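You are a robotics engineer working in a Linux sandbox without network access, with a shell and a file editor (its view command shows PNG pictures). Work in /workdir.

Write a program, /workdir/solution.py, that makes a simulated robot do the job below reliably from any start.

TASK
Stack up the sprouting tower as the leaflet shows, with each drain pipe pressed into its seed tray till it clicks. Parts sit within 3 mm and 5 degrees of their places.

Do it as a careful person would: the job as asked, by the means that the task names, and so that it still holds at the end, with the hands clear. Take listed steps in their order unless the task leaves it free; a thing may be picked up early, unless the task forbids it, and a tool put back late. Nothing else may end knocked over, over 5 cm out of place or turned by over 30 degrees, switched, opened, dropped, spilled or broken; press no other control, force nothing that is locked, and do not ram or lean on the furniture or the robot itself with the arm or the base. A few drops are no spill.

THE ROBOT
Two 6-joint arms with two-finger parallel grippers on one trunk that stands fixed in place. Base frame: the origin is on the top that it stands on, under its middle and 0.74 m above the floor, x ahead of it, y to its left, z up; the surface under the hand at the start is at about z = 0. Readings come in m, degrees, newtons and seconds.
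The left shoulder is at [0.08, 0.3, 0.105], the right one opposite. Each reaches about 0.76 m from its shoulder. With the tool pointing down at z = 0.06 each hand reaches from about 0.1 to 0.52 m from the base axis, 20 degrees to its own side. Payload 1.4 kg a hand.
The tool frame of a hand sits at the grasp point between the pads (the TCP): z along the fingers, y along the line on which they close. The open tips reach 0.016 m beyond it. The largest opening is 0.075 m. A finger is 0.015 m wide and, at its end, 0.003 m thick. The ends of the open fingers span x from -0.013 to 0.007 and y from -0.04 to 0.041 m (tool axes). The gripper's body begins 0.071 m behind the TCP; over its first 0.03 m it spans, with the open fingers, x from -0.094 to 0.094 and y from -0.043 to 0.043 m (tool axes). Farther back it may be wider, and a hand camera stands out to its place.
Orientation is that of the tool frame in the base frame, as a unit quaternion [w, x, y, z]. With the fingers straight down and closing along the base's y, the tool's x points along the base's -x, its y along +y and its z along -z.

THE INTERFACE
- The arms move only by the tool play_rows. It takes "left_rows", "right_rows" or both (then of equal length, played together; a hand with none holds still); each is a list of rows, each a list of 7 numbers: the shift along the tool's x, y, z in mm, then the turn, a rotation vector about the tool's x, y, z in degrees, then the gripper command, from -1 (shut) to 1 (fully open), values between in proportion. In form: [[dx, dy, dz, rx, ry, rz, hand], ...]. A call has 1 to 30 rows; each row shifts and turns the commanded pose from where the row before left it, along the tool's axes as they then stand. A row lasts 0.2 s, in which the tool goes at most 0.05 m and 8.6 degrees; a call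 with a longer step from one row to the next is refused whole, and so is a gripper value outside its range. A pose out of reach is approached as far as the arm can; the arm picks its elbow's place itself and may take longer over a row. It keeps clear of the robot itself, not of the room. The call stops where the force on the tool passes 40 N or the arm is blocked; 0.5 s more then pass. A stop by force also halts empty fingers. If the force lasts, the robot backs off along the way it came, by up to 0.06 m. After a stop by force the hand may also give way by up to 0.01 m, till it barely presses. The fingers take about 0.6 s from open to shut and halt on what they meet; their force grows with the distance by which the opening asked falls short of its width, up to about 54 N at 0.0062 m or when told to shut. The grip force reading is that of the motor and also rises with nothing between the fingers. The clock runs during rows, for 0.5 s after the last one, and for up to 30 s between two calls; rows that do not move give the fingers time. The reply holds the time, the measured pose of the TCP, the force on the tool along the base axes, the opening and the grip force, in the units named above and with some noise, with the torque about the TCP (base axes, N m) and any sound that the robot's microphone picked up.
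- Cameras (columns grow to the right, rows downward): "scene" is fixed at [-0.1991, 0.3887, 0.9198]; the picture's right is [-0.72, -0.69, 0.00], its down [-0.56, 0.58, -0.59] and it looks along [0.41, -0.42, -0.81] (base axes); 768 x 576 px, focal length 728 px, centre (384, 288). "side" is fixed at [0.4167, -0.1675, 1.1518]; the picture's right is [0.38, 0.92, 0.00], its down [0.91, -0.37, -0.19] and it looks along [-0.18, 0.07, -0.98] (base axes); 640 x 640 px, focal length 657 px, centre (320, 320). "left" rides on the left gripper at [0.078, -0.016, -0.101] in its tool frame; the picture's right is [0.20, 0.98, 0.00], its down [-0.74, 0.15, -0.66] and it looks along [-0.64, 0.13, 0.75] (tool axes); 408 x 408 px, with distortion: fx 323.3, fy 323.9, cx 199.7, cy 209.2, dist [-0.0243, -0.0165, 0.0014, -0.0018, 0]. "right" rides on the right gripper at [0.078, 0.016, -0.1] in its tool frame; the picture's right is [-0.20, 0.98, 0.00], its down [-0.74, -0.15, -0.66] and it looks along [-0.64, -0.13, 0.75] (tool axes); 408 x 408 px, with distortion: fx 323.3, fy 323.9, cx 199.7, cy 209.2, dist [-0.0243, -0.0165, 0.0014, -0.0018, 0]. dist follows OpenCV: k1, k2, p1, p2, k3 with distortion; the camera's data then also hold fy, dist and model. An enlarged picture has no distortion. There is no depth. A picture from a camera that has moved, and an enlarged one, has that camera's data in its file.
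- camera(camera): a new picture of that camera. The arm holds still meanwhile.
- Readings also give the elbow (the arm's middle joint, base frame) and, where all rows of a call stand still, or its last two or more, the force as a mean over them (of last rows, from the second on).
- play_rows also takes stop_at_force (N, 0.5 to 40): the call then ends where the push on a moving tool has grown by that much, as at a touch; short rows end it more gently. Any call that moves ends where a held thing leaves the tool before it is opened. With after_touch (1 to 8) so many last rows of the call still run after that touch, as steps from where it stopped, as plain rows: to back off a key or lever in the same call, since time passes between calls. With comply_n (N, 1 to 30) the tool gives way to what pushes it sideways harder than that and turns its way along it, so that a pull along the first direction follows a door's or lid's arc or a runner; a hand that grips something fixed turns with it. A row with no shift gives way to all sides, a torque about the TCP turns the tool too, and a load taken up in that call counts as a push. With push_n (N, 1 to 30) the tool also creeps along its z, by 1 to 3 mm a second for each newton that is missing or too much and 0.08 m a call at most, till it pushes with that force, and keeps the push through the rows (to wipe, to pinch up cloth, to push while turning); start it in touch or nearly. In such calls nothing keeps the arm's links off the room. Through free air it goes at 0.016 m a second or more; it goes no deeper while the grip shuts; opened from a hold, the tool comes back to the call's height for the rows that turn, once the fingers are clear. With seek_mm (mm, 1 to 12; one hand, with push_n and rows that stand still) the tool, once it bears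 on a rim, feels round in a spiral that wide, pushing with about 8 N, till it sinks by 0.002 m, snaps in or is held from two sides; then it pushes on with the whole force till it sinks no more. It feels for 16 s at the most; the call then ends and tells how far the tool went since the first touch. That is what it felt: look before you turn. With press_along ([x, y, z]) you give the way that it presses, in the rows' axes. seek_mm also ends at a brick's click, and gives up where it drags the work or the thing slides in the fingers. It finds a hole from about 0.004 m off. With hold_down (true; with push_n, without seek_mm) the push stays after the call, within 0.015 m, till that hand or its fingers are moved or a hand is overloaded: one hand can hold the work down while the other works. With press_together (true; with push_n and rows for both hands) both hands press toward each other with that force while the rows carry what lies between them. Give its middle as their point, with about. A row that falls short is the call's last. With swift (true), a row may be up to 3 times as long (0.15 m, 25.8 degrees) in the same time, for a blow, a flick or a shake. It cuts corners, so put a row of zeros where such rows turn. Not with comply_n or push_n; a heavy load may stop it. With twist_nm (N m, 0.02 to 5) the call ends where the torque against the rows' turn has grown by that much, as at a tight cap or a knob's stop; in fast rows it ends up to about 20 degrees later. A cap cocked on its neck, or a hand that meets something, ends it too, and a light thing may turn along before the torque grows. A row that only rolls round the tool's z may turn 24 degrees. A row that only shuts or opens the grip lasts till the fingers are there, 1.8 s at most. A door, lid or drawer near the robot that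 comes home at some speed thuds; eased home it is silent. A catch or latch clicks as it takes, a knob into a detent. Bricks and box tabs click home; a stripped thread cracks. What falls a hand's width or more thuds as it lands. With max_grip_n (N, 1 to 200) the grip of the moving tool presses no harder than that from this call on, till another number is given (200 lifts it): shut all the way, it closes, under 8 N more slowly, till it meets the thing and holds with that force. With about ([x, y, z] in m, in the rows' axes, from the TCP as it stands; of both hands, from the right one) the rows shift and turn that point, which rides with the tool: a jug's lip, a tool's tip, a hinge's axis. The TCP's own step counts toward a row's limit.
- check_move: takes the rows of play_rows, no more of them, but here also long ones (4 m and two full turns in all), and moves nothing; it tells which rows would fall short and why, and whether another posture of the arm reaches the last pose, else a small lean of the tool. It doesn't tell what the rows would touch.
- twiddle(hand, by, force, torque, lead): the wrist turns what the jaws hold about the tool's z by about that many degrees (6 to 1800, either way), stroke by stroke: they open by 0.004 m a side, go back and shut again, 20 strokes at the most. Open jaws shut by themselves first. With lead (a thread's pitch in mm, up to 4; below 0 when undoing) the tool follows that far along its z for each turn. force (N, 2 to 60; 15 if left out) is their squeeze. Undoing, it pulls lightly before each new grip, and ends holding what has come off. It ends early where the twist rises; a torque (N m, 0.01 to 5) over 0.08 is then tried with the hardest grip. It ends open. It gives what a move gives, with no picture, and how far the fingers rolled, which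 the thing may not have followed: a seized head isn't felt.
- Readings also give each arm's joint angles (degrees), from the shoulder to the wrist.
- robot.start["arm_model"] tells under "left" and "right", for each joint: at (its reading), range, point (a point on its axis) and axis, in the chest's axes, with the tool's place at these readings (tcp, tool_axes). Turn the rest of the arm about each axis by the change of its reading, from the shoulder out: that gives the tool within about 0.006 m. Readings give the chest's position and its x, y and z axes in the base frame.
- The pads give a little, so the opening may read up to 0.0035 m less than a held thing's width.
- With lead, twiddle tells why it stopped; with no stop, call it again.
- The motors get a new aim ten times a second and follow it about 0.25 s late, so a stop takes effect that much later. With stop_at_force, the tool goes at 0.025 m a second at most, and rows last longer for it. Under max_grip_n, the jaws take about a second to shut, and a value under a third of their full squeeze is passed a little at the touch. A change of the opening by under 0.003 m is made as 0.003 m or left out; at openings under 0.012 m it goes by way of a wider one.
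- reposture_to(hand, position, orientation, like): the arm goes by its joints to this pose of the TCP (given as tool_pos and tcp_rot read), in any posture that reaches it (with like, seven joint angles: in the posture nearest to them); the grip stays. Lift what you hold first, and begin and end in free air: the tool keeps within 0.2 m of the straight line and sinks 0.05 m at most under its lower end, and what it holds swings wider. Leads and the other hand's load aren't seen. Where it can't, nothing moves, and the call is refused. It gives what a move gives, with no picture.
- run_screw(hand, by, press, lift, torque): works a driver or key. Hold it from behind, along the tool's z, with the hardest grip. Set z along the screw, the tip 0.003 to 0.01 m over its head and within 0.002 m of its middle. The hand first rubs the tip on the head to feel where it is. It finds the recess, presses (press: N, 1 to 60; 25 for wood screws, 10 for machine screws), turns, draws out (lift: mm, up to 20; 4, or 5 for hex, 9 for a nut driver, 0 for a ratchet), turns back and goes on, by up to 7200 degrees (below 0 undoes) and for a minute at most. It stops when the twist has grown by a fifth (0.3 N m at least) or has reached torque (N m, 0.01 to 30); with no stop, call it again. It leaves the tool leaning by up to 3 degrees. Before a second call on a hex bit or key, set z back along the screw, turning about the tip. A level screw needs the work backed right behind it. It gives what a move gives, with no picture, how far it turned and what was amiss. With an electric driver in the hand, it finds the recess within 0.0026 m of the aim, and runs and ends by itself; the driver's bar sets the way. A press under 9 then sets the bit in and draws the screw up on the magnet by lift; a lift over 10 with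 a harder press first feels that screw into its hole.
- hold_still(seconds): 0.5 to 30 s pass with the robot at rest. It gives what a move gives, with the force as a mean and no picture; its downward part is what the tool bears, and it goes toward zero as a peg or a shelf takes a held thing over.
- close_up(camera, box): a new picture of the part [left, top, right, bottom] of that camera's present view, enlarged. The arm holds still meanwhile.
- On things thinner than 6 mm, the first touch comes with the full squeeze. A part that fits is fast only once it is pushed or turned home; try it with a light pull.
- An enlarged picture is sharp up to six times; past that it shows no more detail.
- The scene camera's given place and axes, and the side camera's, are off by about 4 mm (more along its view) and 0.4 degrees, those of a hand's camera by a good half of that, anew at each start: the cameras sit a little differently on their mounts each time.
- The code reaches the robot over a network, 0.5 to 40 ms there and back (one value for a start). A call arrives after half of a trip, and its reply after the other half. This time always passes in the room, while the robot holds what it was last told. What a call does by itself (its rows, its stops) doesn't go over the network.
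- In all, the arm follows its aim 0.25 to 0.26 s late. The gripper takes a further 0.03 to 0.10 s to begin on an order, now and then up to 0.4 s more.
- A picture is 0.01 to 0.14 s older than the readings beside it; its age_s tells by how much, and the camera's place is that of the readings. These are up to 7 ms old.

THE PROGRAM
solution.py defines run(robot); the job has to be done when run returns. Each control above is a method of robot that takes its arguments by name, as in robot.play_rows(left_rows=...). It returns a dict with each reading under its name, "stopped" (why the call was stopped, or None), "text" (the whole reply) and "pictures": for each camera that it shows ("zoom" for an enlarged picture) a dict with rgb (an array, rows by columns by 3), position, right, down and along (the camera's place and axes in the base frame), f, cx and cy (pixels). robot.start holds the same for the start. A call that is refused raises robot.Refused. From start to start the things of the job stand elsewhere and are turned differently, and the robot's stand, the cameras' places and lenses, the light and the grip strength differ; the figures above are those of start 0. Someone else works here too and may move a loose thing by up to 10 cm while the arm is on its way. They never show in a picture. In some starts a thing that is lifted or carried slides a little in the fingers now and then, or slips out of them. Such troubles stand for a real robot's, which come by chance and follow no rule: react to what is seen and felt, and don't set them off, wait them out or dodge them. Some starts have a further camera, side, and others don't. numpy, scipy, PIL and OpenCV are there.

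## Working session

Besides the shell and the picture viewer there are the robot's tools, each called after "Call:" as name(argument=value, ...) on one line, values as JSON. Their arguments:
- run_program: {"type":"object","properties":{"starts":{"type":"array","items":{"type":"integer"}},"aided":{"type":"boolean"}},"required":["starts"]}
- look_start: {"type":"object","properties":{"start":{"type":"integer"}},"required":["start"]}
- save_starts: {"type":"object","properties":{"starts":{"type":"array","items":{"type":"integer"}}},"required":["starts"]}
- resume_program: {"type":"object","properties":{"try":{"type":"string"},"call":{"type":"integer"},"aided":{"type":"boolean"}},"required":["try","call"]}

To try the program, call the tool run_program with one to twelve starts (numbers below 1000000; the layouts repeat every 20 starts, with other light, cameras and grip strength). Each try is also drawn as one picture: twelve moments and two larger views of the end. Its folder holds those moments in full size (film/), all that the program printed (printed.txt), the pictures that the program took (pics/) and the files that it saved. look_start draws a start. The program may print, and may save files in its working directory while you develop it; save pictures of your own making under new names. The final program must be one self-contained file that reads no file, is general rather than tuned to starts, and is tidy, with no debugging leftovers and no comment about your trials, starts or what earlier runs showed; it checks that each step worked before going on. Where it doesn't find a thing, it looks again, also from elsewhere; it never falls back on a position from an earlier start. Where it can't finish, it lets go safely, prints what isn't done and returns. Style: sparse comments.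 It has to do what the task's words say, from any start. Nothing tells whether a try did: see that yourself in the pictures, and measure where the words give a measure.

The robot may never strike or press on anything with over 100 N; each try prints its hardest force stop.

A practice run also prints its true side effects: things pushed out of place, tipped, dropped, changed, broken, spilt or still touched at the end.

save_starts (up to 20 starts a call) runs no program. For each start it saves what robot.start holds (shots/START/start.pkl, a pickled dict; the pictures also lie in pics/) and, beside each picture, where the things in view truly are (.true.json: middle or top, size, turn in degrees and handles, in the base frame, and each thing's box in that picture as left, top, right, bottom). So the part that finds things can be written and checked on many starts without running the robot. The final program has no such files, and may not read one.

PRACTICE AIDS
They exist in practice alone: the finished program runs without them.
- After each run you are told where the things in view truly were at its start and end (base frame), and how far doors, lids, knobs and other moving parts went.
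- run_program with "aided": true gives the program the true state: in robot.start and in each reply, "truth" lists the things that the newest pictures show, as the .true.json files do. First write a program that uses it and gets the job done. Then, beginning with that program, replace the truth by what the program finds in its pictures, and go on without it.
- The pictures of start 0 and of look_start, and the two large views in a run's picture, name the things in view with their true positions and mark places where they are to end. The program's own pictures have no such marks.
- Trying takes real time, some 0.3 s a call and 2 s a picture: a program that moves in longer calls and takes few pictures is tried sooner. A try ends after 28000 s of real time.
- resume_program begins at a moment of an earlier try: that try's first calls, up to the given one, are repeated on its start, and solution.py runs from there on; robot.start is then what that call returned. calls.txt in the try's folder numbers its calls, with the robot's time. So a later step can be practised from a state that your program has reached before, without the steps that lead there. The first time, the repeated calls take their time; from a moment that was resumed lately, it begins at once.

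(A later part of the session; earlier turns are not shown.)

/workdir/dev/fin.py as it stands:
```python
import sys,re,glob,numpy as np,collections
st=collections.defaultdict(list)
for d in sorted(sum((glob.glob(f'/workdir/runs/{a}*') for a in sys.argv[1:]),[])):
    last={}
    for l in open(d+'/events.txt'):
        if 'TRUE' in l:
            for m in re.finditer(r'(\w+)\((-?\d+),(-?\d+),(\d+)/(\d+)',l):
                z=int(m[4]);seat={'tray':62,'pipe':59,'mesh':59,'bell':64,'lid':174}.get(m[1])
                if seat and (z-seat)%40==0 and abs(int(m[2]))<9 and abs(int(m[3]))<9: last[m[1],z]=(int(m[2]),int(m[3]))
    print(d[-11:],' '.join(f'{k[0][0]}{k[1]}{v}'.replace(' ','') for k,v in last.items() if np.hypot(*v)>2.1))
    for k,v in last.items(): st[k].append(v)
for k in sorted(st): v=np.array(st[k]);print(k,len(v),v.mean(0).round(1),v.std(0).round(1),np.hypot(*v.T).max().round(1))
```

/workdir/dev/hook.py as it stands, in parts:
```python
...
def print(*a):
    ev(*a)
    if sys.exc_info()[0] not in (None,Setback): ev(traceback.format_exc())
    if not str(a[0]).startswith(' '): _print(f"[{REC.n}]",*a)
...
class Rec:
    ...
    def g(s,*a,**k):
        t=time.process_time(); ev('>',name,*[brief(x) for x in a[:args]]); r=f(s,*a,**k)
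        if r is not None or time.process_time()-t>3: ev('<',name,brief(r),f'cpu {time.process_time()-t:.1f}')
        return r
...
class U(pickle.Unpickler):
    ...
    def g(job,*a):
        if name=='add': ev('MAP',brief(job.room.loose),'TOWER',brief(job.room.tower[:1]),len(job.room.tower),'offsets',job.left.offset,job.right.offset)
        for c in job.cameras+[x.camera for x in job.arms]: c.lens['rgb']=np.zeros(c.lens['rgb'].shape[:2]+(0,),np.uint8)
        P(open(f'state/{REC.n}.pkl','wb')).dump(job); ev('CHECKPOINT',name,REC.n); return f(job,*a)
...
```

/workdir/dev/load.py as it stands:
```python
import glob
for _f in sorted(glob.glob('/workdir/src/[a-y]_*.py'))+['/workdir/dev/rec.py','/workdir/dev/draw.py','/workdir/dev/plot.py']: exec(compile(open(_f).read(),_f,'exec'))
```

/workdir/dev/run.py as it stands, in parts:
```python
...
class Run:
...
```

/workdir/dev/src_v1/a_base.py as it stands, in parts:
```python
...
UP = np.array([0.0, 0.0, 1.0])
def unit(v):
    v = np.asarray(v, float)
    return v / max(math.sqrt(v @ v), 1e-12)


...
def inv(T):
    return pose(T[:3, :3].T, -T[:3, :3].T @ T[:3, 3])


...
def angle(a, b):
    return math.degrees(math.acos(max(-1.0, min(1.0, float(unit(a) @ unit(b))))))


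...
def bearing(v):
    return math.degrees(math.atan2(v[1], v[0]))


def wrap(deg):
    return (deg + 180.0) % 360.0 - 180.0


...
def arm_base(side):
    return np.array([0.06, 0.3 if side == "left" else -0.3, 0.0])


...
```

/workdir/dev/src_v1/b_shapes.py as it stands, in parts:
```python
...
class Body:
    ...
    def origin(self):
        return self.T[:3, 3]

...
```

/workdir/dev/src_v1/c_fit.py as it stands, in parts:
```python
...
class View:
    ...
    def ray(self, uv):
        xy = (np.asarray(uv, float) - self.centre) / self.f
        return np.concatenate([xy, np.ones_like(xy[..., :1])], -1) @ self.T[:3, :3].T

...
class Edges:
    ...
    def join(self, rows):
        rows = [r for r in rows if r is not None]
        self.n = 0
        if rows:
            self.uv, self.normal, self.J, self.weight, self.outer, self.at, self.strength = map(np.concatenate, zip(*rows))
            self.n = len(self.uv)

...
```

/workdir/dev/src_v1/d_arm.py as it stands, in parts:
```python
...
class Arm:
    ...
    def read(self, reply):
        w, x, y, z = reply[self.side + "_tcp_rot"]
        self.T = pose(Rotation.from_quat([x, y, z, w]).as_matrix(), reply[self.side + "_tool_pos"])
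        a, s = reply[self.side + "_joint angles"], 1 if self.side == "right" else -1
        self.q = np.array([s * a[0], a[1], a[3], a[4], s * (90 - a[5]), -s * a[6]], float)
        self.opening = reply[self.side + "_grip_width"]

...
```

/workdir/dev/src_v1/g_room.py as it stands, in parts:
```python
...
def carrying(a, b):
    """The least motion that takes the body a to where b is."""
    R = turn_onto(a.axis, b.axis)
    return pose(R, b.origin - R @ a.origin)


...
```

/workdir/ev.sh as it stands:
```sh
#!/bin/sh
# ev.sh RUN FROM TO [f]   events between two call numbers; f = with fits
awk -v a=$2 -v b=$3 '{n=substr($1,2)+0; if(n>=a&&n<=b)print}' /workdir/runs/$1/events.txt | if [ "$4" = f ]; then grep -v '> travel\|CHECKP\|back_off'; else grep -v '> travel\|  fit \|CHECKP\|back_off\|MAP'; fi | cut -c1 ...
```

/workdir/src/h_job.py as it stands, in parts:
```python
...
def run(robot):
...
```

Call:
run_program(starts=[151,152,154,156,157,158,159,160,168,170,174,142], aided=true)

```text
start 151: the program ran to its end; ended at 1021 s after 975 calls; force stops 0; side effects: none; picture: runs/029_start151/film.png
truly, at the start (base frame, m): sprouter basin middle [0.318, -0.169, 0.023], turned 111.0 degrees; seed tray middle [0.247, 0.199, 0.032], turned 9.0 degrees; seed mesh middle [0.384, -0.346, 0.017], turned -92.0 degrees; siphon bell middle [0.23, 0.055, 0.022], turned -81.0 degrees; seed tray middle [0.387, 0.137, 0.032], turned -90.0 degrees; seed mesh middle [0.385, -0.539, 0.017], turned -51.0 degrees; siphon bell middle [0.269, 0.103, 0.022], turned -64.0 degrees; seed tray middle [0.387, -0.007, 0.032], turned -90.0 degrees; seed mesh middle [0.236, -0.485, 0.017], turned -92.0 degrees; siphon bell middle [0.22, -0.027, 0.022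], turned -96.0 degrees; sprouter lid middle [0.24, -0.341, 0.024], turned -92.0 degrees; drain pipe middle [0.294, 0.059, 0.016], turned 129.0 degrees; drain pipe middle [0.17, -0.029, 0.007], turned 152.0 degrees; drain pipe middle [0.288, -0.059, 0.016], turned -142.0 degrees; sprouting tower mesh board middle [0.31, -0.415, 0.004], turned -92.0 degrees; sprouting tower leaflet middle [0.573, -0.178, 0.133], turned -90.0 degrees
truly, at the end (base frame, m): sprouter basin middle [0.318, -0.169, 0.023], turned 111.0 degrees; seed tray middle [0.318, -0.168, 0.102], turned -31.0 degrees; seed mesh middle [0.319, -0.169, 0.059], turned -51.0 degrees; siphon bell middle [0.319, -0.168, 0.104], turned -110.0 degrees; seed tray middle [0.318, -0.169, 0.062], turned -121.0 degrees; seed mesh middle [0.318, -0.167, 0.139], turned 19.0 degrees; siphon bell middle [0.318, -0.167, 0.144], turned -94.0 degrees; seed tray middle [0.318, -0.168, 0.142], turned -100.0 degrees; seed mesh middle [0.319, -0.169, 0.099], turned -12.0 degrees; siphon bell middle [0.318, -0.169, 0.064], turned -127.0 degrees; sprouter lid middle [0.318, -0.168, 0.174], turned -22.0 degrees; drain pipe middle [0.318, -0.168, 0.099], turned 127.0 degrees; drain pipe middle [0.318, -0.168, 0.139], turned -78.0 degrees; drain pipe middle [0.318, -0.169, 0.059], turned 149.0 degrees; plum jam jar middle [0.129, 0.565, 0.022], turned -90.0 degrees; sprouting tower mesh board middle [0.31, -0.415, 0.004], turned -92.0 degrees
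cpu 72

start 152: the program ran to its end; ended at 916 s after 884 calls; force stops 0; side effects: none; picture: runs/029_start152/film.png
truly, at the start (base frame, m): sprouter basin middle [0.301, -0.141, 0.023], turned -82.0 degrees; seed tray middle [0.236, 0.216, 0.03], turned -38.0 degrees; seed mesh middle [0.402, -0.302, 0.017], turned 152.0 degrees; siphon bell middle [0.242, 0.084, 0.022], turned -95.0 degrees; seed tray middle [0.479, 0.179, 0.031], turned -166.0 degrees; seed mesh middle [0.461, -0.5, 0.017], turned -66.0 degrees; siphon bell middle [0.238, 0.04, 0.022], turned -95.0 degrees; seed tray middle [0.414, 0.023, 0.032], turned -95.0 degrees; seed mesh middle [0.258, -0.52, 0.016], turned -157.0 degrees; siphon bell middle [0.234, -0.004, 0.022], turned -95.0 degrees; sprouter lid middle [0.251, -0.371, 0.024], turned 98.0 degrees; drain pipe middle [0.28, 0.058, 0.015], turned -139.0 degrees; drain pipe middle [0.374, 0.131, 0.015], turned -15.0 degrees; drain pipe middle [0.293, -0.009, 0.022], turned -95.0 degrees; sprouting tower mesh board middle [0.365, -0.375, 0.004], turned -90.0 degrees; sprouting tower tray board middle [0.349, 0.102, 0.009], turned -95.0 degrees
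truly, at the end (base frame, m): sprouter basin middle [0.301, -0.141, 0.023], turned -82.0 degrees; seed tray middle [0.301, -0.142, 0.062], turned -87.0 degrees; seed mesh middle [0.301, -0.141, 0.059], turned -177.0 degrees; siphon bell middle [0.302, -0.14, 0.144], turned -116.0 degrees; seed tray middle [0.301, -0.14, 0.142], turned 136.0 degrees; seed mesh middle [0.302, -0.14, 0.139], turned 4.0 degrees; siphon bell middle [0.3, -0.141, 0.104], turned -126.0 degrees; seed tray middle [0.3, -0.141, 0.102], turned -94.0 degrees; seed mesh middle [0.3, -0.141, 0.099], turned -66.0 degrees; siphon bell middle [0.301, -0.142, 0.064], turned -117.0 degrees; sprouter lid middle [0.302, -0.14, 0.174], turned 168.0 degrees; drain pipe middle [0.301, -0.14, 0.139], turned 145.0 degrees; drain pipe middle [0.3, -0.141, 0.099], turned -14.0 degrees; drain pipe middle [0.301, -0.142, 0.059], turned -133.0 degrees; address label middle [0.3, 0.54, 0.075], turned -90.0 degrees; berry jam jar middle [0.179, 0.535, 0.022], turned -81.0 degrees
cpu 64

start 154: the program ran to its end; ended at 1147 s after 1183 calls; force stops 0; side effects: none; picture: runs/029_start154/film.png
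truly, at the start (base frame, m): sprouter basin middle [0.374, -0.069, 0.023], turned 148.0 degrees; seed tray middle [0.258, 0.243, 0.032], turned 89.0 degrees; seed mesh middle [0.437, -0.253, 0.017], turned -90.0 degrees; siphon bell middle [0.26, 0.137, 0.022], turned -90.0 degrees; seed tray middle [0.474, 0.265, 0.031], turned 59.0 degrees; seed mesh middle [0.495, -0.442, 0.017], turned -7.0 degrees; siphon bell middle [0.26, 0.093, 0.022], turned -90.0 degrees; seed tray middle [0.437, 0.093, 0.032], turned -90.0 degrees; seed mesh middle [0.262, -0.47, 0.016], turned -137.0 degrees; siphon bell middle [0.26, 0.049, 0.022], turned -90.0 degrees; sprouter lid middle [0.305, -0.243, 0.024], turned 99.0 degrees; drain pipe middle [0.297, 0.052, 0.015], turned -61.0 degrees; drain pipe middle [0.208, 0.15, 0.012], turned -161.0 degrees; drain pipe middle [0.353, 0.054, 0.015], turned 13.0 degrees; sprouting tower mesh board middle [0.365, -0.325, 0.004], turned -90.0 degrees; sprouting tower tray board middle [0.365, 0.165, 0.009], turned -90.0 degrees
truly, at the end (base frame, m): sprouter basin middle [0.374, -0.069, 0.023], turned 148.0 degrees; seed tray middle [0.375, -0.069, 0.062], turned 51.0 degrees; seed mesh middle [0.374, -0.069, 0.059], turned -61.0 degrees; siphon bell middle [0.375, -0.068, 0.144], turned -92.0 degrees; seed tray middle [0.375, -0.068, 0.142], turned -43.0 degrees; seed mesh middle [0.375, -0.068, 0.139], turned 54.0 degrees; siphon bell middle [0.375, -0.068, 0.104], turned -123.0 degrees; seed tray middle [0.375, -0.068, 0.102], turned -99.0 degrees; seed mesh middle [0.374, -0.068, 0.099], turned -46.0 degrees; siphon bell middle [0.375, -0.069, 0.064], turned -109.0 degrees; sprouter lid middle [0.374, -0.068, 0.174], turned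 118.0 degrees; drain pipe middle [0.375, -0.068, 0.139], turned 160.0 degrees; drain pipe middle [0.375, -0.068, 0.099], turned 172.0 degrees; drain pipe middle [0.375, -0.069, 0.059], turned 55.0 degrees; sprouting tower mesh board middle [0.365, -0.325, 0.004], turned -90.0 degrees
cpu 82

start 156: the program ran to its end; ended at 877 s after 931 calls; force stops 0; side effects: none; picture: runs/029_start156/film.png
truly, at the start (base frame, m): sprouter basin middle [0.321, -0.112, 0.023], turned 171.0 degrees; seed tray middle [0.266, 0.2, 0.032], turned 167.0 degrees; seed mesh middle [0.416, -0.297, 0.017], turned -95.0 degrees; siphon bell middle [0.26, 0.087, 0.022], turned -90.0 degrees; seed tray middle [0.442, 0.218, 0.032], turned -91.0 degrees; seed mesh middle [0.467, -0.478, 0.016], turned -83.0 degrees; siphon bell middle [0.236, 0.045, 0.022], turned 2.0 degrees; seed tray middle [0.437, 0.043, 0.032], turned -90.0 degrees; seed mesh middle [0.239, -0.479, 0.017], turned 2.0 degrees; siphon bell middle [0.28, -0.013, 0.022], turned -169.0 degrees; sprouter lid middle [0.272, -0.284, 0.024], turned -95.0 degrees; drain pipe middle [0.32, 0.087, 0.022], turned -90.0 degrees; drain pipe middle [0.32, 0.043, 0.022], turned -90.0 degrees; drain pipe middle [0.284, 0.035, 0.016], turned -127.0 degrees; sprouting tower mesh board middle [0.338, -0.362, 0.004], turned -95.0 degrees; sprouting tower tray board middle [0.365, 0.115, 0.009], turned -90.0 degrees
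truly, at the end (base frame, m): sprouter basin middle [0.321, -0.112, 0.023], turned 171.0 degrees; seed tray middle [0.32, -0.112, 0.062], turned 146.0 degrees; seed mesh middle [0.321, -0.111, 0.099], turned -55.0 degrees; siphon bell middle [0.322, -0.111, 0.144], turned -110.0 degrees; seed tray middle [0.32, -0.111, 0.102], turned -92.0 degrees; seed mesh middle [0.321, -0.112, 0.139], turned -23.0 degrees; siphon bell middle [0.32, -0.111, 0.104], turned -18.0 degrees; seed tray middle [0.321, -0.112, 0.142], turned -88.0 degrees; seed mesh middle [0.32, -0.112, 0.059], turned 72.0 degrees; siphon bell middle [0.32, -0.112, 0.064], turned 141.0 degrees; sprouter lid middle [0.321, -0.111, 0.174], turned -45.0 degrees; drain pipe middle [0.32, -0.111, 0.099], turned -69.0 degrees; drain pipe middle [0.32, -0.112, 0.059], turned -159.0 degrees; drain pipe middle [0.321, -0.112, 0.139], turned -57.0 degrees; sprouting tower mesh board middle [0.338, -0.362, 0.004], turned -95.0 degrees; label feeder middle [0.326, 0.54, 0.038], turned -90.0 degrees
cpu 65

start 157: the program ran to its end; ended at 1120 s after 1056 calls; force stops 0; side effects: none; picture: runs/029_start157/film.png
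truly, at the start (base frame, m): sprouter basin middle [0.242, -0.172, 0.023], turned 127.0 degrees; seed tray middle [0.231, 0.178, 0.029], turned -56.0 degrees; seed mesh middle [0.437, -0.353, 0.017], turned -90.0 degrees; siphon bell middle [0.275, 0.038, 0.022], turned 69.0 degrees; seed tray middle [0.437, 0.137, 0.032], turned -90.0 degrees; seed mesh middle [0.482, -0.564, 0.017], turned -133.0 degrees; siphon bell middle [0.204, 0.048, 0.013], turned -98.0 degrees; seed tray middle [0.437, -0.007, 0.032], turned -90.0 degrees; seed mesh middle [0.293, -0.497, 0.017], turned -90.0 degrees; siphon bell middle [0.272, -0.045, 0.022], turned -122.0 degrees; sprouter lid middle [0.233, -0.341, 0.024], turned -1.0 degrees; drain pipe middle [0.32, 0.037, 0.022], turned -90.0 degrees; drain pipe middle [0.323, 0.014, 0.015], turned -115.0 degrees; drain pipe middle [0.354, -0.062, 0.015], turned -85.0 degrees; sprouting tower mesh board middle [0.365, -0.425, 0.004], turned -90.0 degrees; label feeder middle [0.326, 0.49, 0.038], turned -90.0 degrees
truly, at the end (base frame, m): sprouter basin middle [0.242, -0.172, 0.023], turned 127.0 degrees; seed tray middle [0.241, -0.172, 0.102], turned -127.0 degrees; seed mesh middle [0.241, -0.171, 0.099], turned -39.0 degrees; siphon bell middle [0.241, -0.171, 0.104], turned 39.0 degrees; seed tray middle [0.242, -0.172, 0.062], turned -108.0 degrees; seed mesh middle [0.241, -0.173, 0.139], turned -63.0 degrees; siphon bell middle [0.242, -0.172, 0.144], turned -92.0 degrees; seed tray middle [0.241, -0.173, 0.142], turned -99.0 degrees; seed mesh middle [0.243, -0.172, 0.059], turned -20.0 degrees; siphon bell middle [0.242, -0.172, 0.064], turned -141.0 degrees; sprouter lid middle [0.241, -0.172, 0.174], turned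 80.0 degrees; drain pipe middle [0.242, -0.172, 0.059], turned 179.0 degrees; drain pipe middle [0.241, -0.173, 0.139], turned 110.0 degrees; drain pipe middle [0.241, -0.172, 0.099], turned 123.0 degrees; address label middle [0.3, 0.49, 0.075], turned -90.0 degrees; berry jam jar middle [0.179, 0.485, 0.022], turned -81.0 degrees
[117] Setback: the pipe lies otherwise than thought
[681] Setback: the pipe lies otherwise than thought
[900] Setback: the bell is not where it was
cpu 97

start 158: the program ran to its end; ended at 1038 s after 951 calls; force stops 0; side effects: none; picture: runs/029_start158/film.png
truly, at the start (base frame, m): sprouter basin middle [0.304, -0.073, 0.023], turned 132.0 degrees; seed tray middle [0.264, 0.302, 0.03], turned 147.0 degrees; seed mesh middle [0.437, -0.253, 0.017], turned -90.0 degrees; siphon bell middle [0.27, 0.188, 0.022], turned -142.0 degrees; seed tray middle [0.466, 0.31, 0.029], turned -146.0 degrees; seed mesh middle [0.449, -0.418, 0.017], turned -133.0 degrees; siphon bell middle [0.233, 0.099, 0.022], turned -90.0 degrees; seed tray middle [0.437, 0.093, 0.032], turned -90.0 degrees; seed mesh middle [0.256, -0.41, 0.017], turned 35.0 degrees; siphon bell middle [0.26, 0.049, 0.022], turned -90.0 degrees; sprouter lid middle [0.293, -0.253, 0.024], turned -90.0 degrees; drain pipe middle [0.326, 0.116, 0.016], turned -136.0 degrees; drain pipe middle [0.32, 0.093, 0.022], turned -90.0 degrees; drain pipe middle [0.32, 0.049, 0.022], turned -90.0 degrees; sprouting tower mesh board middle [0.365, -0.325, 0.004], turned -90.0 degrees; sprouting tower tray board middle [0.365, 0.165, 0.009], turned -90.0 degrees
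truly, at the end (base frame, m): sprouter basin middle [0.304, -0.073, 0.023], turned 132.0 degrees; seed tray middle [0.303, -0.074, 0.142], turned 34.0 degrees; seed mesh middle [0.303, -0.073, 0.099], turned -65.0 degrees; siphon bell middle [0.303, -0.075, 0.144], turned -173.0 degrees; seed tray middle [0.303, -0.074, 0.102], turned 147.0 degrees; seed mesh middle [0.303, -0.075, 0.139], turned -73.0 degrees; siphon bell middle [0.303, -0.074, 0.104], turned -109.0 degrees; seed tray middle [0.303, -0.073, 0.062], turned -111.0 degrees; seed mesh middle [0.303, -0.074, 0.059], turned 105.0 degrees; siphon bell middle [0.303, -0.073, 0.064], turned -109.0 degrees; sprouter lid middle [0.303, -0.074, 0.174], turned -60.0 degrees; drain pipe middle [0.303, -0.074, 0.139], turned 125.0 degrees; drain pipe middle [0.303, -0.074, 0.099], turned -68.0 degrees; drain pipe middle [0.303, -0.073, 0.059], turned -68.0 degrees; pepper relish jar middle [0.097, 0.585, 0.022], turned -99.0 degrees; lemon curd jar middle [0.015, 0.585, 0.022], turned -90.0 degrees
[48] Setback: the pipe has gone from its place
[320] Setback: the tray lies otherwise than thought
cpu 93

start 159: the program ran to its end; ended at 1052 s after 1016 calls; force stops 0; side effects: none; picture: runs/029_start159/film.png
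truly, at the start (base frame, m): sprouter basin middle [0.304, -0.128, 0.023], turned -80.0 degrees; seed tray middle [0.277, 0.262, 0.03], turned 179.0 degrees; seed mesh middle [0.418, -0.282, 0.017], turned -100.0 degrees; siphon bell middle [0.276, 0.122, 0.022], turned 67.0 degrees; seed tray middle [0.486, 0.252, 0.029], turned 72.0 degrees; seed mesh middle [0.475, -0.52, 0.016], turned -47.0 degrees; siphon bell middle [0.26, 0.043, 0.022], turned -90.0 degrees; seed tray middle [0.437, 0.043, 0.032], turned -90.0 degrees; seed mesh middle [0.251, -0.459, 0.017], turned 27.0 degrees; siphon bell middle [0.26, -0.001, 0.022], turned -90.0 degrees; sprouter lid middle [0.222, -0.293, 0.023], turned -171.0 degrees; drain pipe middle [0.345, 0.127, 0.015], turned 96.0 degrees; drain pipe middle [0.357, 0.08, 0.015], turned -4.0 degrees; drain pipe middle [0.306, -0.013, 0.015], turned -147.0 degrees; sprouting tower mesh board middle [0.365, -0.375, 0.004], turned -90.0 degrees; sprouting tower tray board middle [0.365, 0.115, 0.009], turned -90.0 degrees
truly, at the end (base frame, m): sprouter basin middle [0.304, -0.128, 0.023], turned -80.0 degrees; seed tray middle [0.304, -0.128, 0.102], turned 140.0 degrees; seed mesh middle [0.305, -0.128, 0.059], turned -61.0 degrees; siphon bell middle [0.303, -0.127, 0.144], turned 51.0 degrees; seed tray middle [0.303, -0.128, 0.142], turned -29.0 degrees; seed mesh middle [0.303, -0.127, 0.139], turned 32.0 degrees; siphon bell middle [0.304, -0.128, 0.104], turned -110.0 degrees; seed tray middle [0.305, -0.128, 0.062], turned -108.0 degrees; seed mesh middle [0.304, -0.128, 0.099], turned 107.0 degrees; siphon bell middle [0.305, -0.128, 0.064], turned -98.0 degrees; sprouter lid middle [0.304, -0.127, 0.174], turned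 -101.0 degrees; drain pipe middle [0.304, -0.128, 0.099], turned 117.0 degrees; drain pipe middle [0.303, -0.128, 0.139], turned 18.0 degrees; drain pipe middle [0.305, -0.128, 0.059], turned 120.0 degrees; pepper relish jar middle [0.097, 0.535, 0.022], turned -99.0 degrees; label feeder middle [0.326, 0.54, 0.038], turned -90.0 degrees
cpu 76

start 160: the program ran to its end; ended at 1082 s after 1029 calls; force stops 0; side effects: none; picture: runs/029_start160/film.png
truly, at the start (base frame, m): sprouter basin middle [0.261, -0.133, 0.023], turned -29.0 degrees; seed tray middle [0.245, 0.259, 0.031], turned 52.0 degrees; seed mesh middle [0.387, -0.303, 0.017], turned -90.0 degrees; siphon bell middle [0.191, 0.123, 0.022], turned -147.0 degrees; seed tray middle [0.452, 0.25, 0.029], turned 93.0 degrees; seed mesh middle [0.382, -0.492, 0.017], turned -115.0 degrees; siphon bell middle [0.214, 0.073, 0.022], turned -138.0 degrees; seed tray middle [0.387, 0.043, 0.032], turned -90.0 degrees; seed mesh middle [0.172, -0.484, 0.016], turned -130.0 degrees; siphon bell middle [0.434, 0.133, 0.022], turned 91.0 degrees; sprouter lid middle [0.243, -0.303, 0.024], turned -90.0 degrees; drain pipe middle [0.21, 0.029, 0.015], turned -40.0 degrees; drain pipe middle [0.356, 0.153, 0.015], turned -44.0 degrees; drain pipe middle [0.306, 0.014, 0.015], turned -38.0 degrees; sprouting tower mesh board middle [0.315, -0.375, 0.004], turned -90.0 degrees; sprouting tower tray board middle [0.315, 0.115, 0.009], turned -90.0 degrees
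truly, at the end (base frame, m): sprouter basin middle [0.261, -0.133, 0.023], turned -29.0 degrees; seed tray middle [0.261, -0.133, 0.062], turned 16.0 degrees; seed mesh middle [0.261, -0.133, 0.059], turned -50.0 degrees; siphon bell middle [0.262, -0.134, 0.104], turned -178.0 degrees; seed tray middle [0.261, -0.133, 0.142], turned 43.0 degrees; seed mesh middle [0.261, -0.133, 0.139], turned -45.0 degrees; siphon bell middle [0.26, -0.134, 0.064], turned -167.0 degrees; seed tray middle [0.262, -0.134, 0.102], turned -101.0 degrees; seed mesh middle [0.261, -0.135, 0.099], turned -24.0 degrees; siphon bell middle [0.261, -0.132, 0.144], turned 81.0 degrees; sprouter lid middle [0.261, -0.133, 0.174], turned -20.0 degrees; drain pipe middle [0.262, -0.134, 0.099], turned 154.0 degrees; drain pipe middle [0.261, -0.133, 0.139], turned 107.0 degrees; drain pipe middle [0.261, -0.133, 0.059], turned -28.0 degrees; label feeder middle [0.276, 0.54, 0.038], turned -90.0 degrees; sprouting tower mesh board middle [0.315, -0.375, 0.004], turned -90.0 degrees
[137] Setback: the left arm stopped: stopped in row 7 (left hand): the held thing left the tool; the commanded pose is now the measured one
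cpu 72

start 168: the program ran to its end; ended at 1191 s after 1158 calls; force stops 0; side effects: none; picture: runs/029_start168/film.png
truly, at the start (base frame, m): sprouter basin middle [0.344, -0.181, 0.023], turned -120.0 degrees; seed tray middle [0.263, 0.17, 0.031], turned -56.0 degrees; seed mesh middle [0.405, -0.387, 0.017], turned 64.0 degrees; siphon bell middle [0.392, 0.108, 0.022], turned 85.0 degrees; seed tray middle [0.508, 0.136, 0.031], turned -93.0 degrees; seed mesh middle [0.446, -0.547, 0.017], turned 143.0 degrees; siphon bell middle [0.26, -0.007, 0.022], turned -90.0 degrees; seed tray middle [0.437, -0.007, 0.032], turned -90.0 degrees; seed mesh middle [0.221, -0.56, 0.016], turned 18.0 degrees; siphon bell middle [0.233, -0.051, 0.022], turned -120.0 degrees; sprouter lid middle [0.238, -0.386, 0.024], turned -40.0 degrees; drain pipe middle [0.296, -0.032, 0.015], turned -172.0 degrees; drain pipe middle [0.209, -0.036, 0.007], turned -21.0 degrees; drain pipe middle [0.338, -0.033, 0.015], turned 179.0 degrees; sprouting tower mesh board middle [0.356, -0.436, 0.004], turned -90.0 degrees; label feeder middle [0.326, 0.49, 0.038], turned -90.0 degrees
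truly, at the end (base frame, m): sprouter basin middle [0.344, -0.181, 0.023], turned -120.0 degrees; seed tray middle [0.345, -0.181, 0.062], turned -116.0 degrees; seed mesh middle [0.344, -0.181, 0.099], turned 90.0 degrees; siphon bell middle [0.343, -0.18, 0.144], turned 55.0 degrees; seed tray middle [0.343, -0.18, 0.142], turned 176.0 degrees; seed mesh middle [0.343, -0.18, 0.139], turned -167.0 degrees; siphon bell middle [0.344, -0.181, 0.104], turned -118.0 degrees; seed tray middle [0.344, -0.181, 0.102], turned -113.0 degrees; seed mesh middle [0.346, -0.18, 0.059], turned 106.0 degrees; siphon bell middle [0.346, -0.181, 0.064], turned -152.0 degrees; sprouter lid middle [0.343, -0.18, 0.174], turned 20.0 degrees; drain pipe middle [0.345, -0.181, 0.059], turned 17.0 degrees; drain pipe middle [0.344, -0.181, 0.099], turned -94.0 degrees; drain pipe middle [0.343, -0.18, 0.139], turned 120.0 degrees; label feeder middle [0.326, 0.49, 0.038], turned -90.0 degrees; sprouting tower mesh board middle [0.356, -0.436, 0.004], turned -90.0 degrees
[711] Setback: the tray lies otherwise than thought
cpu 85

start 170: the program ran to its end; ended at 1096 s after 1024 calls; force stops 0; side effects: none; picture: runs/029_start170/film.png
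truly, at the start (base frame, m): sprouter basin middle [0.321, -0.118, 0.023], turned 58.0 degrees; seed tray middle [0.232, 0.251, 0.029], turned -159.0 degrees; seed mesh middle [0.437, -0.303, 0.017], turned -90.0 degrees; siphon bell middle [0.276, 0.11, 0.022], turned -133.0 degrees; seed tray middle [0.492, 0.23, 0.029], turned 133.0 degrees; seed mesh middle [0.488, -0.491, 0.017], turned 162.0 degrees; siphon bell middle [0.26, 0.043, 0.022], turned -90.0 degrees; seed tray middle [0.437, 0.043, 0.032], turned -90.0 degrees; seed mesh middle [0.283, -0.504, 0.017], turned 38.0 degrees; siphon bell middle [0.26, -0.001, 0.022], turned -90.0 degrees; sprouter lid middle [0.245, -0.335, 0.024], turned 60.0 degrees; drain pipe middle [0.295, 0.058, 0.015], turned -121.0 degrees; drain pipe middle [0.339, 0.045, 0.015], turned -38.0 degrees; drain pipe middle [0.219, 0.156, 0.012], turned 172.0 degrees; sprouting tower mesh board middle [0.365, -0.375, 0.004], turned -90.0 degrees; sprouting tower tray board middle [0.365, 0.115, 0.009], turned -90.0 degrees
truly, at the end (base frame, m): sprouter basin middle [0.321, -0.118, 0.023], turned 58.0 degrees; seed tray middle [0.321, -0.118, 0.062], turned 164.0 degrees; seed mesh middle [0.321, -0.118, 0.099], turned -50.0 degrees; siphon bell middle [0.322, -0.117, 0.144], turned -154.0 degrees; seed tray middle [0.322, -0.118, 0.142], turned 22.0 degrees; seed mesh middle [0.322, -0.117, 0.139], turned -128.0 degrees; siphon bell middle [0.321, -0.118, 0.104], turned -110.0 degrees; seed tray middle [0.321, -0.118, 0.102], turned -119.0 degrees; seed mesh middle [0.321, -0.118, 0.059], turned 117.0 degrees; siphon bell middle [0.322, -0.117, 0.064], turned -100.0 degrees; sprouter lid middle [0.322, -0.119, 0.174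], turned 130.0 degrees; drain pipe middle [0.321, -0.118, 0.099], turned 55.0 degrees; drain pipe middle [0.322, -0.118, 0.139], turned 15.0 degrees; drain pipe middle [0.321, -0.118, 0.059], turned -154.0 degrees; berry jam jar middle [0.179, 0.535, 0.022], turned -81.0 degrees; address label middle [0.3, 0.54, 0.075], turned -90.0 degrees
cpu 82

start 174: the program ran to its end; ended at 1115 s after 1111 calls; force stops 0; side effects: none; picture: runs/029_start174/film.png
truly, at the start (base frame, m): sprouter basin middle [0.374, -0.069, 0.023], turned 148.0 degrees; seed tray middle [0.258, 0.243, 0.032], turned 89.0 degrees; seed mesh middle [0.437, -0.253, 0.017], turned -90.0 degrees; siphon bell middle [0.26, 0.137, 0.022], turned -90.0 degrees; seed tray middle [0.474, 0.265, 0.031], turned 59.0 degrees; seed mesh middle [0.495, -0.442, 0.017], turned -7.0 degrees; siphon bell middle [0.26, 0.093, 0.022], turned -90.0 degrees; seed tray middle [0.437, 0.093, 0.032], turned -90.0 degrees; seed mesh middle [0.262, -0.47, 0.016], turned -137.0 degrees; siphon bell middle [0.26, 0.049, 0.022], turned -90.0 degrees; sprouter lid middle [0.305, -0.243, 0.024], turned 99.0 degrees; drain pipe middle [0.297, 0.052, 0.015], turned -61.0 degrees; drain pipe middle [0.208, 0.15, 0.012], turned -161.0 degrees; drain pipe middle [0.353, 0.054, 0.015], turned 13.0 degrees; sprouting tower mesh board middle [0.365, -0.325, 0.004], turned -90.0 degrees; sprouting tower tray board middle [0.365, 0.165, 0.009], turned -90.0 degrees
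truly, at the end (base frame, m): sprouter basin middle [0.374, -0.069, 0.023], turned 148.0 degrees; seed tray middle [0.375, -0.068, 0.062], turned 58.0 degrees; seed mesh middle [0.375, -0.068, 0.059], turned -61.0 degrees; siphon bell middle [0.374, -0.067, 0.144], turned -121.0 degrees; seed tray middle [0.375, -0.066, 0.142], turned -60.0 degrees; seed mesh middle [0.374, -0.066, 0.139], turned 53.0 degrees; siphon bell middle [0.375, -0.068, 0.104], turned -120.0 degrees; seed tray middle [0.375, -0.067, 0.102], turned -100.0 degrees; seed mesh middle [0.374, -0.068, 0.099], turned -46.0 degrees; siphon bell middle [0.375, -0.067, 0.064], turned -110.0 degrees; sprouter lid middle [0.375, -0.067, 0.174], turned 118.0 degrees; drain pipe middle [0.375, -0.066, 0.139], turned 171.0 degrees; drain pipe middle [0.375, -0.067, 0.099], turned 170.0 degrees; drain pipe middle [0.375, -0.068, 0.059], turned 50.0 degrees; address label middle [0.3, 0.59, 0.075], turned -90.0 degrees; sprouting tower mesh board middle [0.365, -0.325, 0.004], turned -90.0 degrees
cpu 70

start 142: the program ran to its end; ended at 1126 s after 1059 calls; force stops 0; side effects: none; picture: runs/029_start142/film.png
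truly, at the start (base frame, m): sprouter basin middle [0.267, -0.064, 0.023], turned -176.0 degrees; seed tray middle [0.263, 0.244, 0.032], turned 30.0 degrees; seed mesh middle [0.376, -0.213, 0.017], turned -13.0 degrees; siphon bell middle [0.21, 0.137, 0.022], turned -90.0 degrees; seed tray middle [0.447, 0.256, 0.031], turned 71.0 degrees; seed mesh middle [0.376, -0.434, 0.017], turned -139.0 degrees; siphon bell middle [0.21, 0.093, 0.022], turned -90.0 degrees; seed tray middle [0.387, 0.093, 0.032], turned -90.0 degrees; seed mesh middle [0.181, -0.39, 0.017], turned 104.0 degrees; siphon bell middle [0.21, 0.049, 0.022], turned -90.0 degrees; sprouter lid middle [0.234, -0.246, 0.024], turned -91.0 degrees; drain pipe middle [0.27, 0.137, 0.022], turned -90.0 degrees; drain pipe middle [0.276, 0.072, 0.015], turned 136.0 degrees; drain pipe middle [0.256, 0.015, 0.007], turned -94.0 degrees; sprouting tower mesh board middle [0.306, -0.319, 0.004], turned -91.0 degrees; sprouting tower tray board middle [0.315, 0.165, 0.009], turned -90.0 degrees
truly, at the end (base frame, m): sprouter basin middle [0.267, -0.064, 0.023], turned -176.0 degrees; seed tray middle [0.265, -0.064, 0.062], turned 21.0 degrees; seed mesh middle [0.266, -0.065, 0.059], turned 26.0 degrees; siphon bell middle [0.266, -0.064, 0.144], turned -111.0 degrees; seed tray middle [0.267, -0.064, 0.142], turned 38.0 degrees; seed mesh middle [0.266, -0.063, 0.099], turned -67.0 degrees; siphon bell middle [0.266, -0.064, 0.104], turned -109.0 degrees; seed tray middle [0.266, -0.063, 0.102], turned -110.0 degrees; seed mesh middle [0.266, -0.065, 0.139], turned -142.0 degrees; siphon bell middle [0.266, -0.065, 0.064], turned -100.0 degrees; sprouter lid middle [0.266, -0.065, 0.174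], turned -31.0 degrees; drain pipe middle [0.266, -0.063, 0.099], turned -110.0 degrees; drain pipe middle [0.267, -0.064, 0.139], turned 138.0 degrees; drain pipe middle [0.265, -0.064, 0.059], turned -144.0 degrees; address label middle [0.25, 0.59, 0.075], turned -90.0 degrees; label feeder middle [0.276, 0.59, 0.038], turned -90.0 degrees
[764] Setback: the pipe lies otherwise than thought
cpu 88
```

```bash
cd /workdir; python3 dev/fin.py 029 | grep -v "182)\|214)\|179)"; python3 dev/placeerr.py 029; python3 dev/stackerr.py 029; grep -h "   sunk" runs/029*/events.txt | awk '{print $4,$5}' | tr '\n' ';'; echo; W=150 ./ev.sh 029_start174 60 1111 | grep "stack\|sunk\|inspect \|tray(" | cut -c1-100 | grep -v "/[1-9])" | tail -50
```

```text
29_start142 t182(-8,1)
29_start151 
29_start152 
29_start154 
29_start156 
29_start157 
29_start158 m139(-1,-2) m179(-1,-2) b144(-1,-2)
29_start159 
29_start160 
29_start168 m59(2,1) m179(-2,1)
29_start170 
29_start174 b64(1,2) t102(1,2) p99(1,2) t142(1,3) p139(1,3) m179(0,3) m139(0,3) l174(1,2)
('bell', 64) 12 [0.2 0. ] [1.  0.8] 2.2
('bell', 104) 12 [-0.1  0.2] [0.9 0.7] 1.4
('bell', 144) 12 [0.  0.8] [0.8 1. ] 2.2
('lid', 174) 12 [-0.1  0.4] [0.8 1. ] 2.2
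('mesh', 59) 12 [0.2 0. ] [0.9 0.6] 2.2
('mesh', 99) 12 [-0.2  0.2] [0.6 0.8] 2.0
('mesh', 139) 12 [-0.2  0.5] [0.8 1.3] 3.0
('pipe', 59) 12 [0. 0.] [0.9 0.4] 2.0
('pipe', 99) 12 [-0.2  0.3] [0.8 0.8] 2.2
('pipe', 139) 12 [-0.1  0.4] [0.8 1. ] 3.2
('tray', 62) 12 [0. 0.] [0.9 0.4] 2.0
('tray', 102) 12 [-0.2  0.3] [0.8 0.8] 2.2
('tray', 142) 12 [-0.1  0.4] [0.8 1. ] 3.2
029_start156 897 right k 4 below [0 0] -> [0 0] inw [-0.2 -0.7] after [0 1] err lat/dep [ 1.5 -0.7] look [0.6, 2.1, 0.1] 4
029_start170 992 right k 4 below [1 1] -> [1 0] inw [ 0.2 -0.2] after [ 1 -1] err lat/dep [-1.8  0.2] look [0.8, 1.5, 0.3] 4
1 12 err lat,dep mean [-0.09  0.49] sd [0.63 0.52] below moved [0. 0.] inw [0. 0.] look [0.52 1.22 0.58] left 0.0 slope on inw 
2 12 err lat,dep mean [0.01 0.12] sd [0.63 0.73] below moved [0.29 0.26] inw [0.78 0.51] look [0.47 1.79 0.57] left 0.0 slope on inw [np.float64(0.17), np.float64(-0.22)]
3 12 err lat,dep mean [0.25 0.03] sd [0.64 0.61] below moved [0.22 0.17] inw [0.47 0.31] look [0.41 1.77 0.6 ] left 0.0 slope on inw [np.float64(0.01), np.float64(-0.31)]
4 12 err lat,dep mean [ 0.1  -0.11] sd [1.   0.55] below moved [0.27 0.07] inw [0.73 0.16] look [0.48 1.49 0.49] left 0.0 slope on inw [np.float64(-0.71), np.float64(-0.78)]
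1 12 bearing [-113. -108. -100.  -86.  -63.] rise 27.0 dist 0.35
    lat true 0.04 1.0 est sd 0.69 err 0.06 0.38 true~est [ 1.39 -0.1 ]
    dep true 0.2 0.45 est sd 0.94 err 0.04 0.83 true~est [0.22 0.15]
2 12 bearing [-114. -100.  -87.  -40.  -26.] rise 29.0 dist 0.36
    lat true -0.19 0.84 est sd 0.41 err 0.24 0.54 true~est [ 1.77 -0.28]
    dep true -0.18 0.85 est sd 0.56 err 0.1 1.09 true~est [-0.27 -0.21]
3 12 bearing [-68. -58. -52. -42. -23.] rise 29.0 dist 0.34
    lat true 0.25 1.14 est sd 0.78 err 0.01 0.54 true~est [ 1.32 -0.1 ]
    dep true -0.35 0.66 est sd 0.29 err 0.03 0.76 true~est [-0.39 -0.48]
0.67 -1.0;0.69 -0.4;0.70 0.5;0.80 -0.1;0.69 0.5;0.74 0.1;0.75 0.6;0.80 -0.2;0.67 -0.4;0.63 -0.2;0.76 0.7;0.82 0.1;0.74 1.3;0.67 0.1;0.79 0.4;0.78 0.3;0.85 1.3;0.82 0.1;0.67 -0.1;0.74 0.4;0.76 0.4;0.82 0.8;0.67 0.3;0.69 -0.6;0.70 0.3;0.70 0.1;0.87 0.5;0.74 0.3;0.65 -0.1;0.69 -0.0;0.79 -0.1;0.67 -0.0;0.74 -0.5;0.74 -1.1;0.74 -0.1;0.72 0.4;0.76 0.5;0.67 -0.6;0.67 -0.0;0.70 0.3;0.85 0.4;0.67 -0.9;0.60 -0.1;0.69 -0.1;0.68 0.2;0.81 0.3;0.66 0.2;0.61 -0.3;0.57 -0.1;0.75 0.2;0.66 0.3;0.73 2.2;0.73 -0.3;0.67 1.3;0.71 0.2;0.83 1.6;
[82 121s]    stack 68 [ 0.  0. -0.]
[98 134s]     TRUE tray(1,0,62/0)
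[101 135s]    sunk 0.66 0.3
[102 136s]     TRUE tray(1,0,62/0)
[104 138s]    inspect tray 0.65 0.7 -0.1 0.3
[214 261s]    inspect pipe 0.70 0.4 0.0 0.2
[318 346s]    inspect mesh 0.80 0.5 0.0 0.2
[390 399s]    inspect bell 0.78 0.7 0.4 0.6
[421 435s]    stack 132 [-0.8 -0.7  0.1]
[445 450s]    sunk 0.73 2.2
[449 452s]    sunk 0.73 -0.3
[450 453s]     TRUE tray(1,0,102/0)
[452 456s]    inspect tray 0.69 1.2 -0.2 0.1
[535 534s]    inspect pipe 0.69 0.5 0.1 0.3
[640 624s]    inspect mesh 0.86 0.5 -0.9 0.3
[714 677s]    inspect bell 0.71 0.8 0.5 0.7
[772 777s]    stack 120 [-0.2  1.  -0. ]
[804 799s]    sunk 0.67 1.3
[809 801s]    sunk 0.71 0.2
[810 802s]     TRUE tray(0,2,142/0)
[812 805s]    inspect tray 0.62 1.0 -0.4 1.0
[898 909s]    inspect pipe 0.73 0.2 0.1 0.0
[986 984s]    inspect mesh 0.83 0.2 -0.5 0.2
[1050 1034s]    inspect bell 0.71 0.6 0.3 0.7
[1076 1072s]    stack 116 [-1.3 -1.4  0.1]
[1104 1091s]    sunk 0.83 1.6
[1107 1095s]    inspect lid 0.78 0.5 -0.5 0.3
```

```bash
cd /workdir; cat > dev/descent2.py <<'E'
exec(open('/workdir/dev/run.py').read())
rows=[]
for d in sorted(sum((glob.glob(f'/workdir/runs/{a}*') for a in sys.argv[1:]),[])):
    R=Run(os.path.basename(d));F=R.fits
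    for k,f in enumerate(F):
        if f['caller']=='look' and k+3<len(F):
            j=k+1
            while F[j]['caller']=='check_load': j+=1
            if F[j]['caller']!='watch' or F[j+1]['caller']=='ranged' or j==k+1: continue
            B=F[j-1]['out'];W0=f['guess'];As=max((g['out'] for g in F[k-3:k]),key=lambda b:b.support)
            Ah=[g for g in F[:k] if g['caller']=='check_load'][-1]['out']
            btw=carrying(Ah,As);pred=F[j]['guess'];now=F[j]['out']
            eye=R.views[F[j]['n'][0]][0][:3,3];ax=W0.axis;ray=W0.middle-eye;dep=unit(ray-ax*(ray@ax));lat=np.cross(ax,dep);M=np.array([lat,dep,ax])
            ah=inv(btw)[:3,:3]@ax;drop=(Ah.origin-B.origin)@ah*1e3;Mh=M@btw[:3,:3]
            rad=bearing(B.origin-arm_base('right'))
            rows.append((int(d.split('start')[1]),round(W0.origin[2]/0.04),*(M@(now.middle-pred.middle)*1e3),*(Mh[:2]@UP*drop),drop,now.score,wrap(bearing(lat)-rad),angle(Ah.axis,B.axis),angle(now.axis,pred.axis),(B.origin-Ah.origin)@Mh[0]*1e3))
A=np.array(rows)
print(len(A),A[:,2:5].mean(0).round(2),A[:,2:5].std(0).round(2),'pred sd',A[:,5:7].std(0).round(2))
c=np.polyfit(A[:,5],A[:,2],1);print('slope',c.round(2),np.corrcoef(A[:,5],A[:,2])[0,1].round(2),'resid',(A[:,2]-np.polyval(c,A[:,5])).std().round(2))
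for r in A: print(' '.join(f'{x:6.1f}' for x in r))
E
python3 dev/descent2.py 029
```

```text
48 [0.22 0.23 0.3 ] [0.61 0.37 0.67] pred sd [0.49 0.33]
slope [0.86 0.16] 0.68 resid 0.45
 142.0    0.0   -1.0   -0.0   -0.6   -0.7    0.2   11.4    0.7  -27.4    2.4    0.1    1.0
 142.0    1.0   -0.4    0.1   -0.1   -0.5    0.4   10.4    0.7  -40.5    2.4    0.4   -0.3
 142.0    2.0    0.5    0.7   -0.0   -0.2    0.7   11.6    0.7  -61.4    2.4    0.3    0.0
 142.0    3.0   -0.1    0.0   -0.5   -0.5    0.2   10.4    0.8  -35.4    2.4    0.1   -0.3
 151.0    0.0    0.5    0.6    0.2   -0.3   -0.1   11.8    0.7  -54.0    2.3    0.1    0.6
 151.0    1.0    0.1    0.3    0.5   -0.2   -0.1   10.3    0.7  -41.4    2.4    0.1   -0.2
 151.0    2.0    0.6   -0.0   -0.1    0.1   -0.3   11.0    0.8   25.9    2.5    0.1    0.0
 151.0    3.0   -0.2   -0.4   -0.4   -0.0   -0.3   11.8    0.8    7.1    3.2    0.1    0.2
 152.0    0.0   -0.4    0.5    0.6    0.2   -0.4   12.0    0.7  -39.5    2.4    0.5    0.3
 152.0    1.0   -0.2    0.2    0.8    0.1   -0.4   11.9    0.6  -59.4    2.5    0.3   -0.4
 152.0    2.0    0.7    0.3    0.5    0.5   -0.2   10.7    0.8   13.9    2.8    0.0   -0.3
 152.0    3.0    0.1    0.3    0.5    0.4   -0.1   11.8    0.8   21.4    2.9    0.1    1.0
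 154.0    0.0    1.3    0.2    1.6    0.8   -0.7   10.0    0.7  -45.3    1.0    0.3   -0.1
 154.0    1.0    0.4    0.2    0.0    0.8   -0.8   12.2    0.8  -43.5    1.6    0.6    0.5
 154.0    2.0    0.3    0.7    1.1    0.9    0.7   11.6    0.8   42.0    2.2    0.1    0.0
 154.0    3.0    1.3   -0.2   -0.5    1.1    0.1   11.7    0.8   -3.5    2.0    0.1    0.9
 156.0    0.0   -0.1    0.4    0.3    0.2    0.2   11.8    0.7   20.6    1.2    0.0    0.4
 156.0    1.0    0.4    0.6    0.4    0.2    0.2    9.9    0.7  -31.3    1.4    0.1    0.7
 156.0    3.0    0.4    0.7    1.1    0.4    0.0   10.6    0.8  -31.6    2.1    0.2    0.0
 156.0    3.0    0.8   -0.3   -0.2    0.1    0.1   10.7    0.8   26.0    2.3    0.6   -0.2
 157.0    0.0    0.3    0.7    0.2    0.1    0.4   13.8    0.7  -41.5    3.3    0.2   -0.5
 157.0    1.0   -0.6    0.4    0.4    0.0    0.1   12.4    0.7  -54.0    3.6    0.5   -0.0
 157.0    2.0    0.3    0.3    0.3    0.0    0.1   11.4    0.7  -30.5    2.5    0.3    1.2
 157.0    3.0    0.5    0.0   -0.3   -0.1    0.1   13.0    0.9   -2.0    3.6    0.2   -0.6
 158.0    0.0    0.3    0.6    0.4   -0.2    0.3   10.1    0.7  -54.6    1.8    0.1   -0.8
 158.0    1.0   -0.1    0.7    0.3   -0.4    0.3   11.5    0.6  -45.5    2.0    0.1    0.7
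 158.0    2.0   -0.0    0.5    0.5   -0.3    0.1   10.1    0.7  -49.9    1.5    0.3   -0.0
 158.0    3.0   -0.1   -0.5   -0.8   -0.5   -0.3   13.5    0.8    4.0    2.6    0.4   -0.7
 159.0    0.0   -0.0    0.3    0.6   -0.3   -0.2   11.4    0.7  -71.2    1.6    0.1    0.1
 159.0    1.0   -0.5    1.0    1.1   -0.2   -0.3   12.1    0.7  -56.3    2.3    0.5   -0.2
 159.0    2.0    0.4    0.1    0.6    0.3   -0.3   10.2    0.7   16.5    1.9    0.2   -0.6
 159.0    3.0    0.5    0.0   -0.2    0.2   -0.4   11.9    0.8   -0.7    2.5    0.2    0.7
 160.0    0.0   -0.6    0.3    0.1   -0.0   -0.0   12.4    0.7  -44.6    2.6    0.5    0.4
 160.0    1.0   -0.0    0.2    0.5   -0.2   -0.1   11.7    0.7  -57.0    2.2    0.4    0.6
 160.0    2.0    0.3    0.3    0.4   -0.3   -0.2   11.7    0.7  -66.6    2.9    0.2   -0.1
 160.0    3.0    0.4    0.1    0.3    0.0   -0.3   11.4    0.9   -6.3    3.8    0.2   -0.8
 168.0    0.0   -0.9    0.3    0.0   -0.6   -0.1   11.2    0.7   15.3    2.5    0.2   -0.0
 168.0    1.0   -0.1    0.2    0.3   -0.4    0.5    9.7    0.7  -37.5    1.8    0.8    1.0
 168.0    2.0    0.2    0.0   -0.8   -0.6    0.0   12.8    0.7   -2.4    3.0    0.2   -0.1
 168.0    3.0    0.3   -0.8   -0.9   -0.6   -0.2   12.1    0.8   16.9    3.2    0.1    0.5
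 170.0    0.0    0.2   -0.2   -0.2   -0.1   -0.4   13.9    0.7  -38.5    1.6    0.5   -0.2
 170.0    2.0   -0.3    0.3    1.4   -0.0   -0.3    9.9    0.6  -27.3    1.6    0.4    1.0
 170.0    2.0   -0.1   -0.4    0.1   -0.2   -0.4   12.3    0.6  -57.1    2.2    0.1   -0.2
 170.0    3.0    0.2   -0.2   -0.1    0.3   -0.2   11.1    0.7   44.0    2.2    0.5   -1.2
 174.0    0.0    0.3    0.4   -0.5    0.9    0.7   12.4    0.7   22.6    1.2    0.2    1.2
 174.0    1.0    2.2    0.6    2.0    0.9    0.2   10.5    0.7   14.2    1.1    0.2   -0.5
 174.0    2.0    1.3    0.1    1.9    1.2   -0.3   12.5    0.7  -38.9    2.1    0.2    1.1
 174.0    3.0    1.6    0.8    1.6    1.0    0.3   11.0    0.8    4.0    0.9    0.2   -0.9
```

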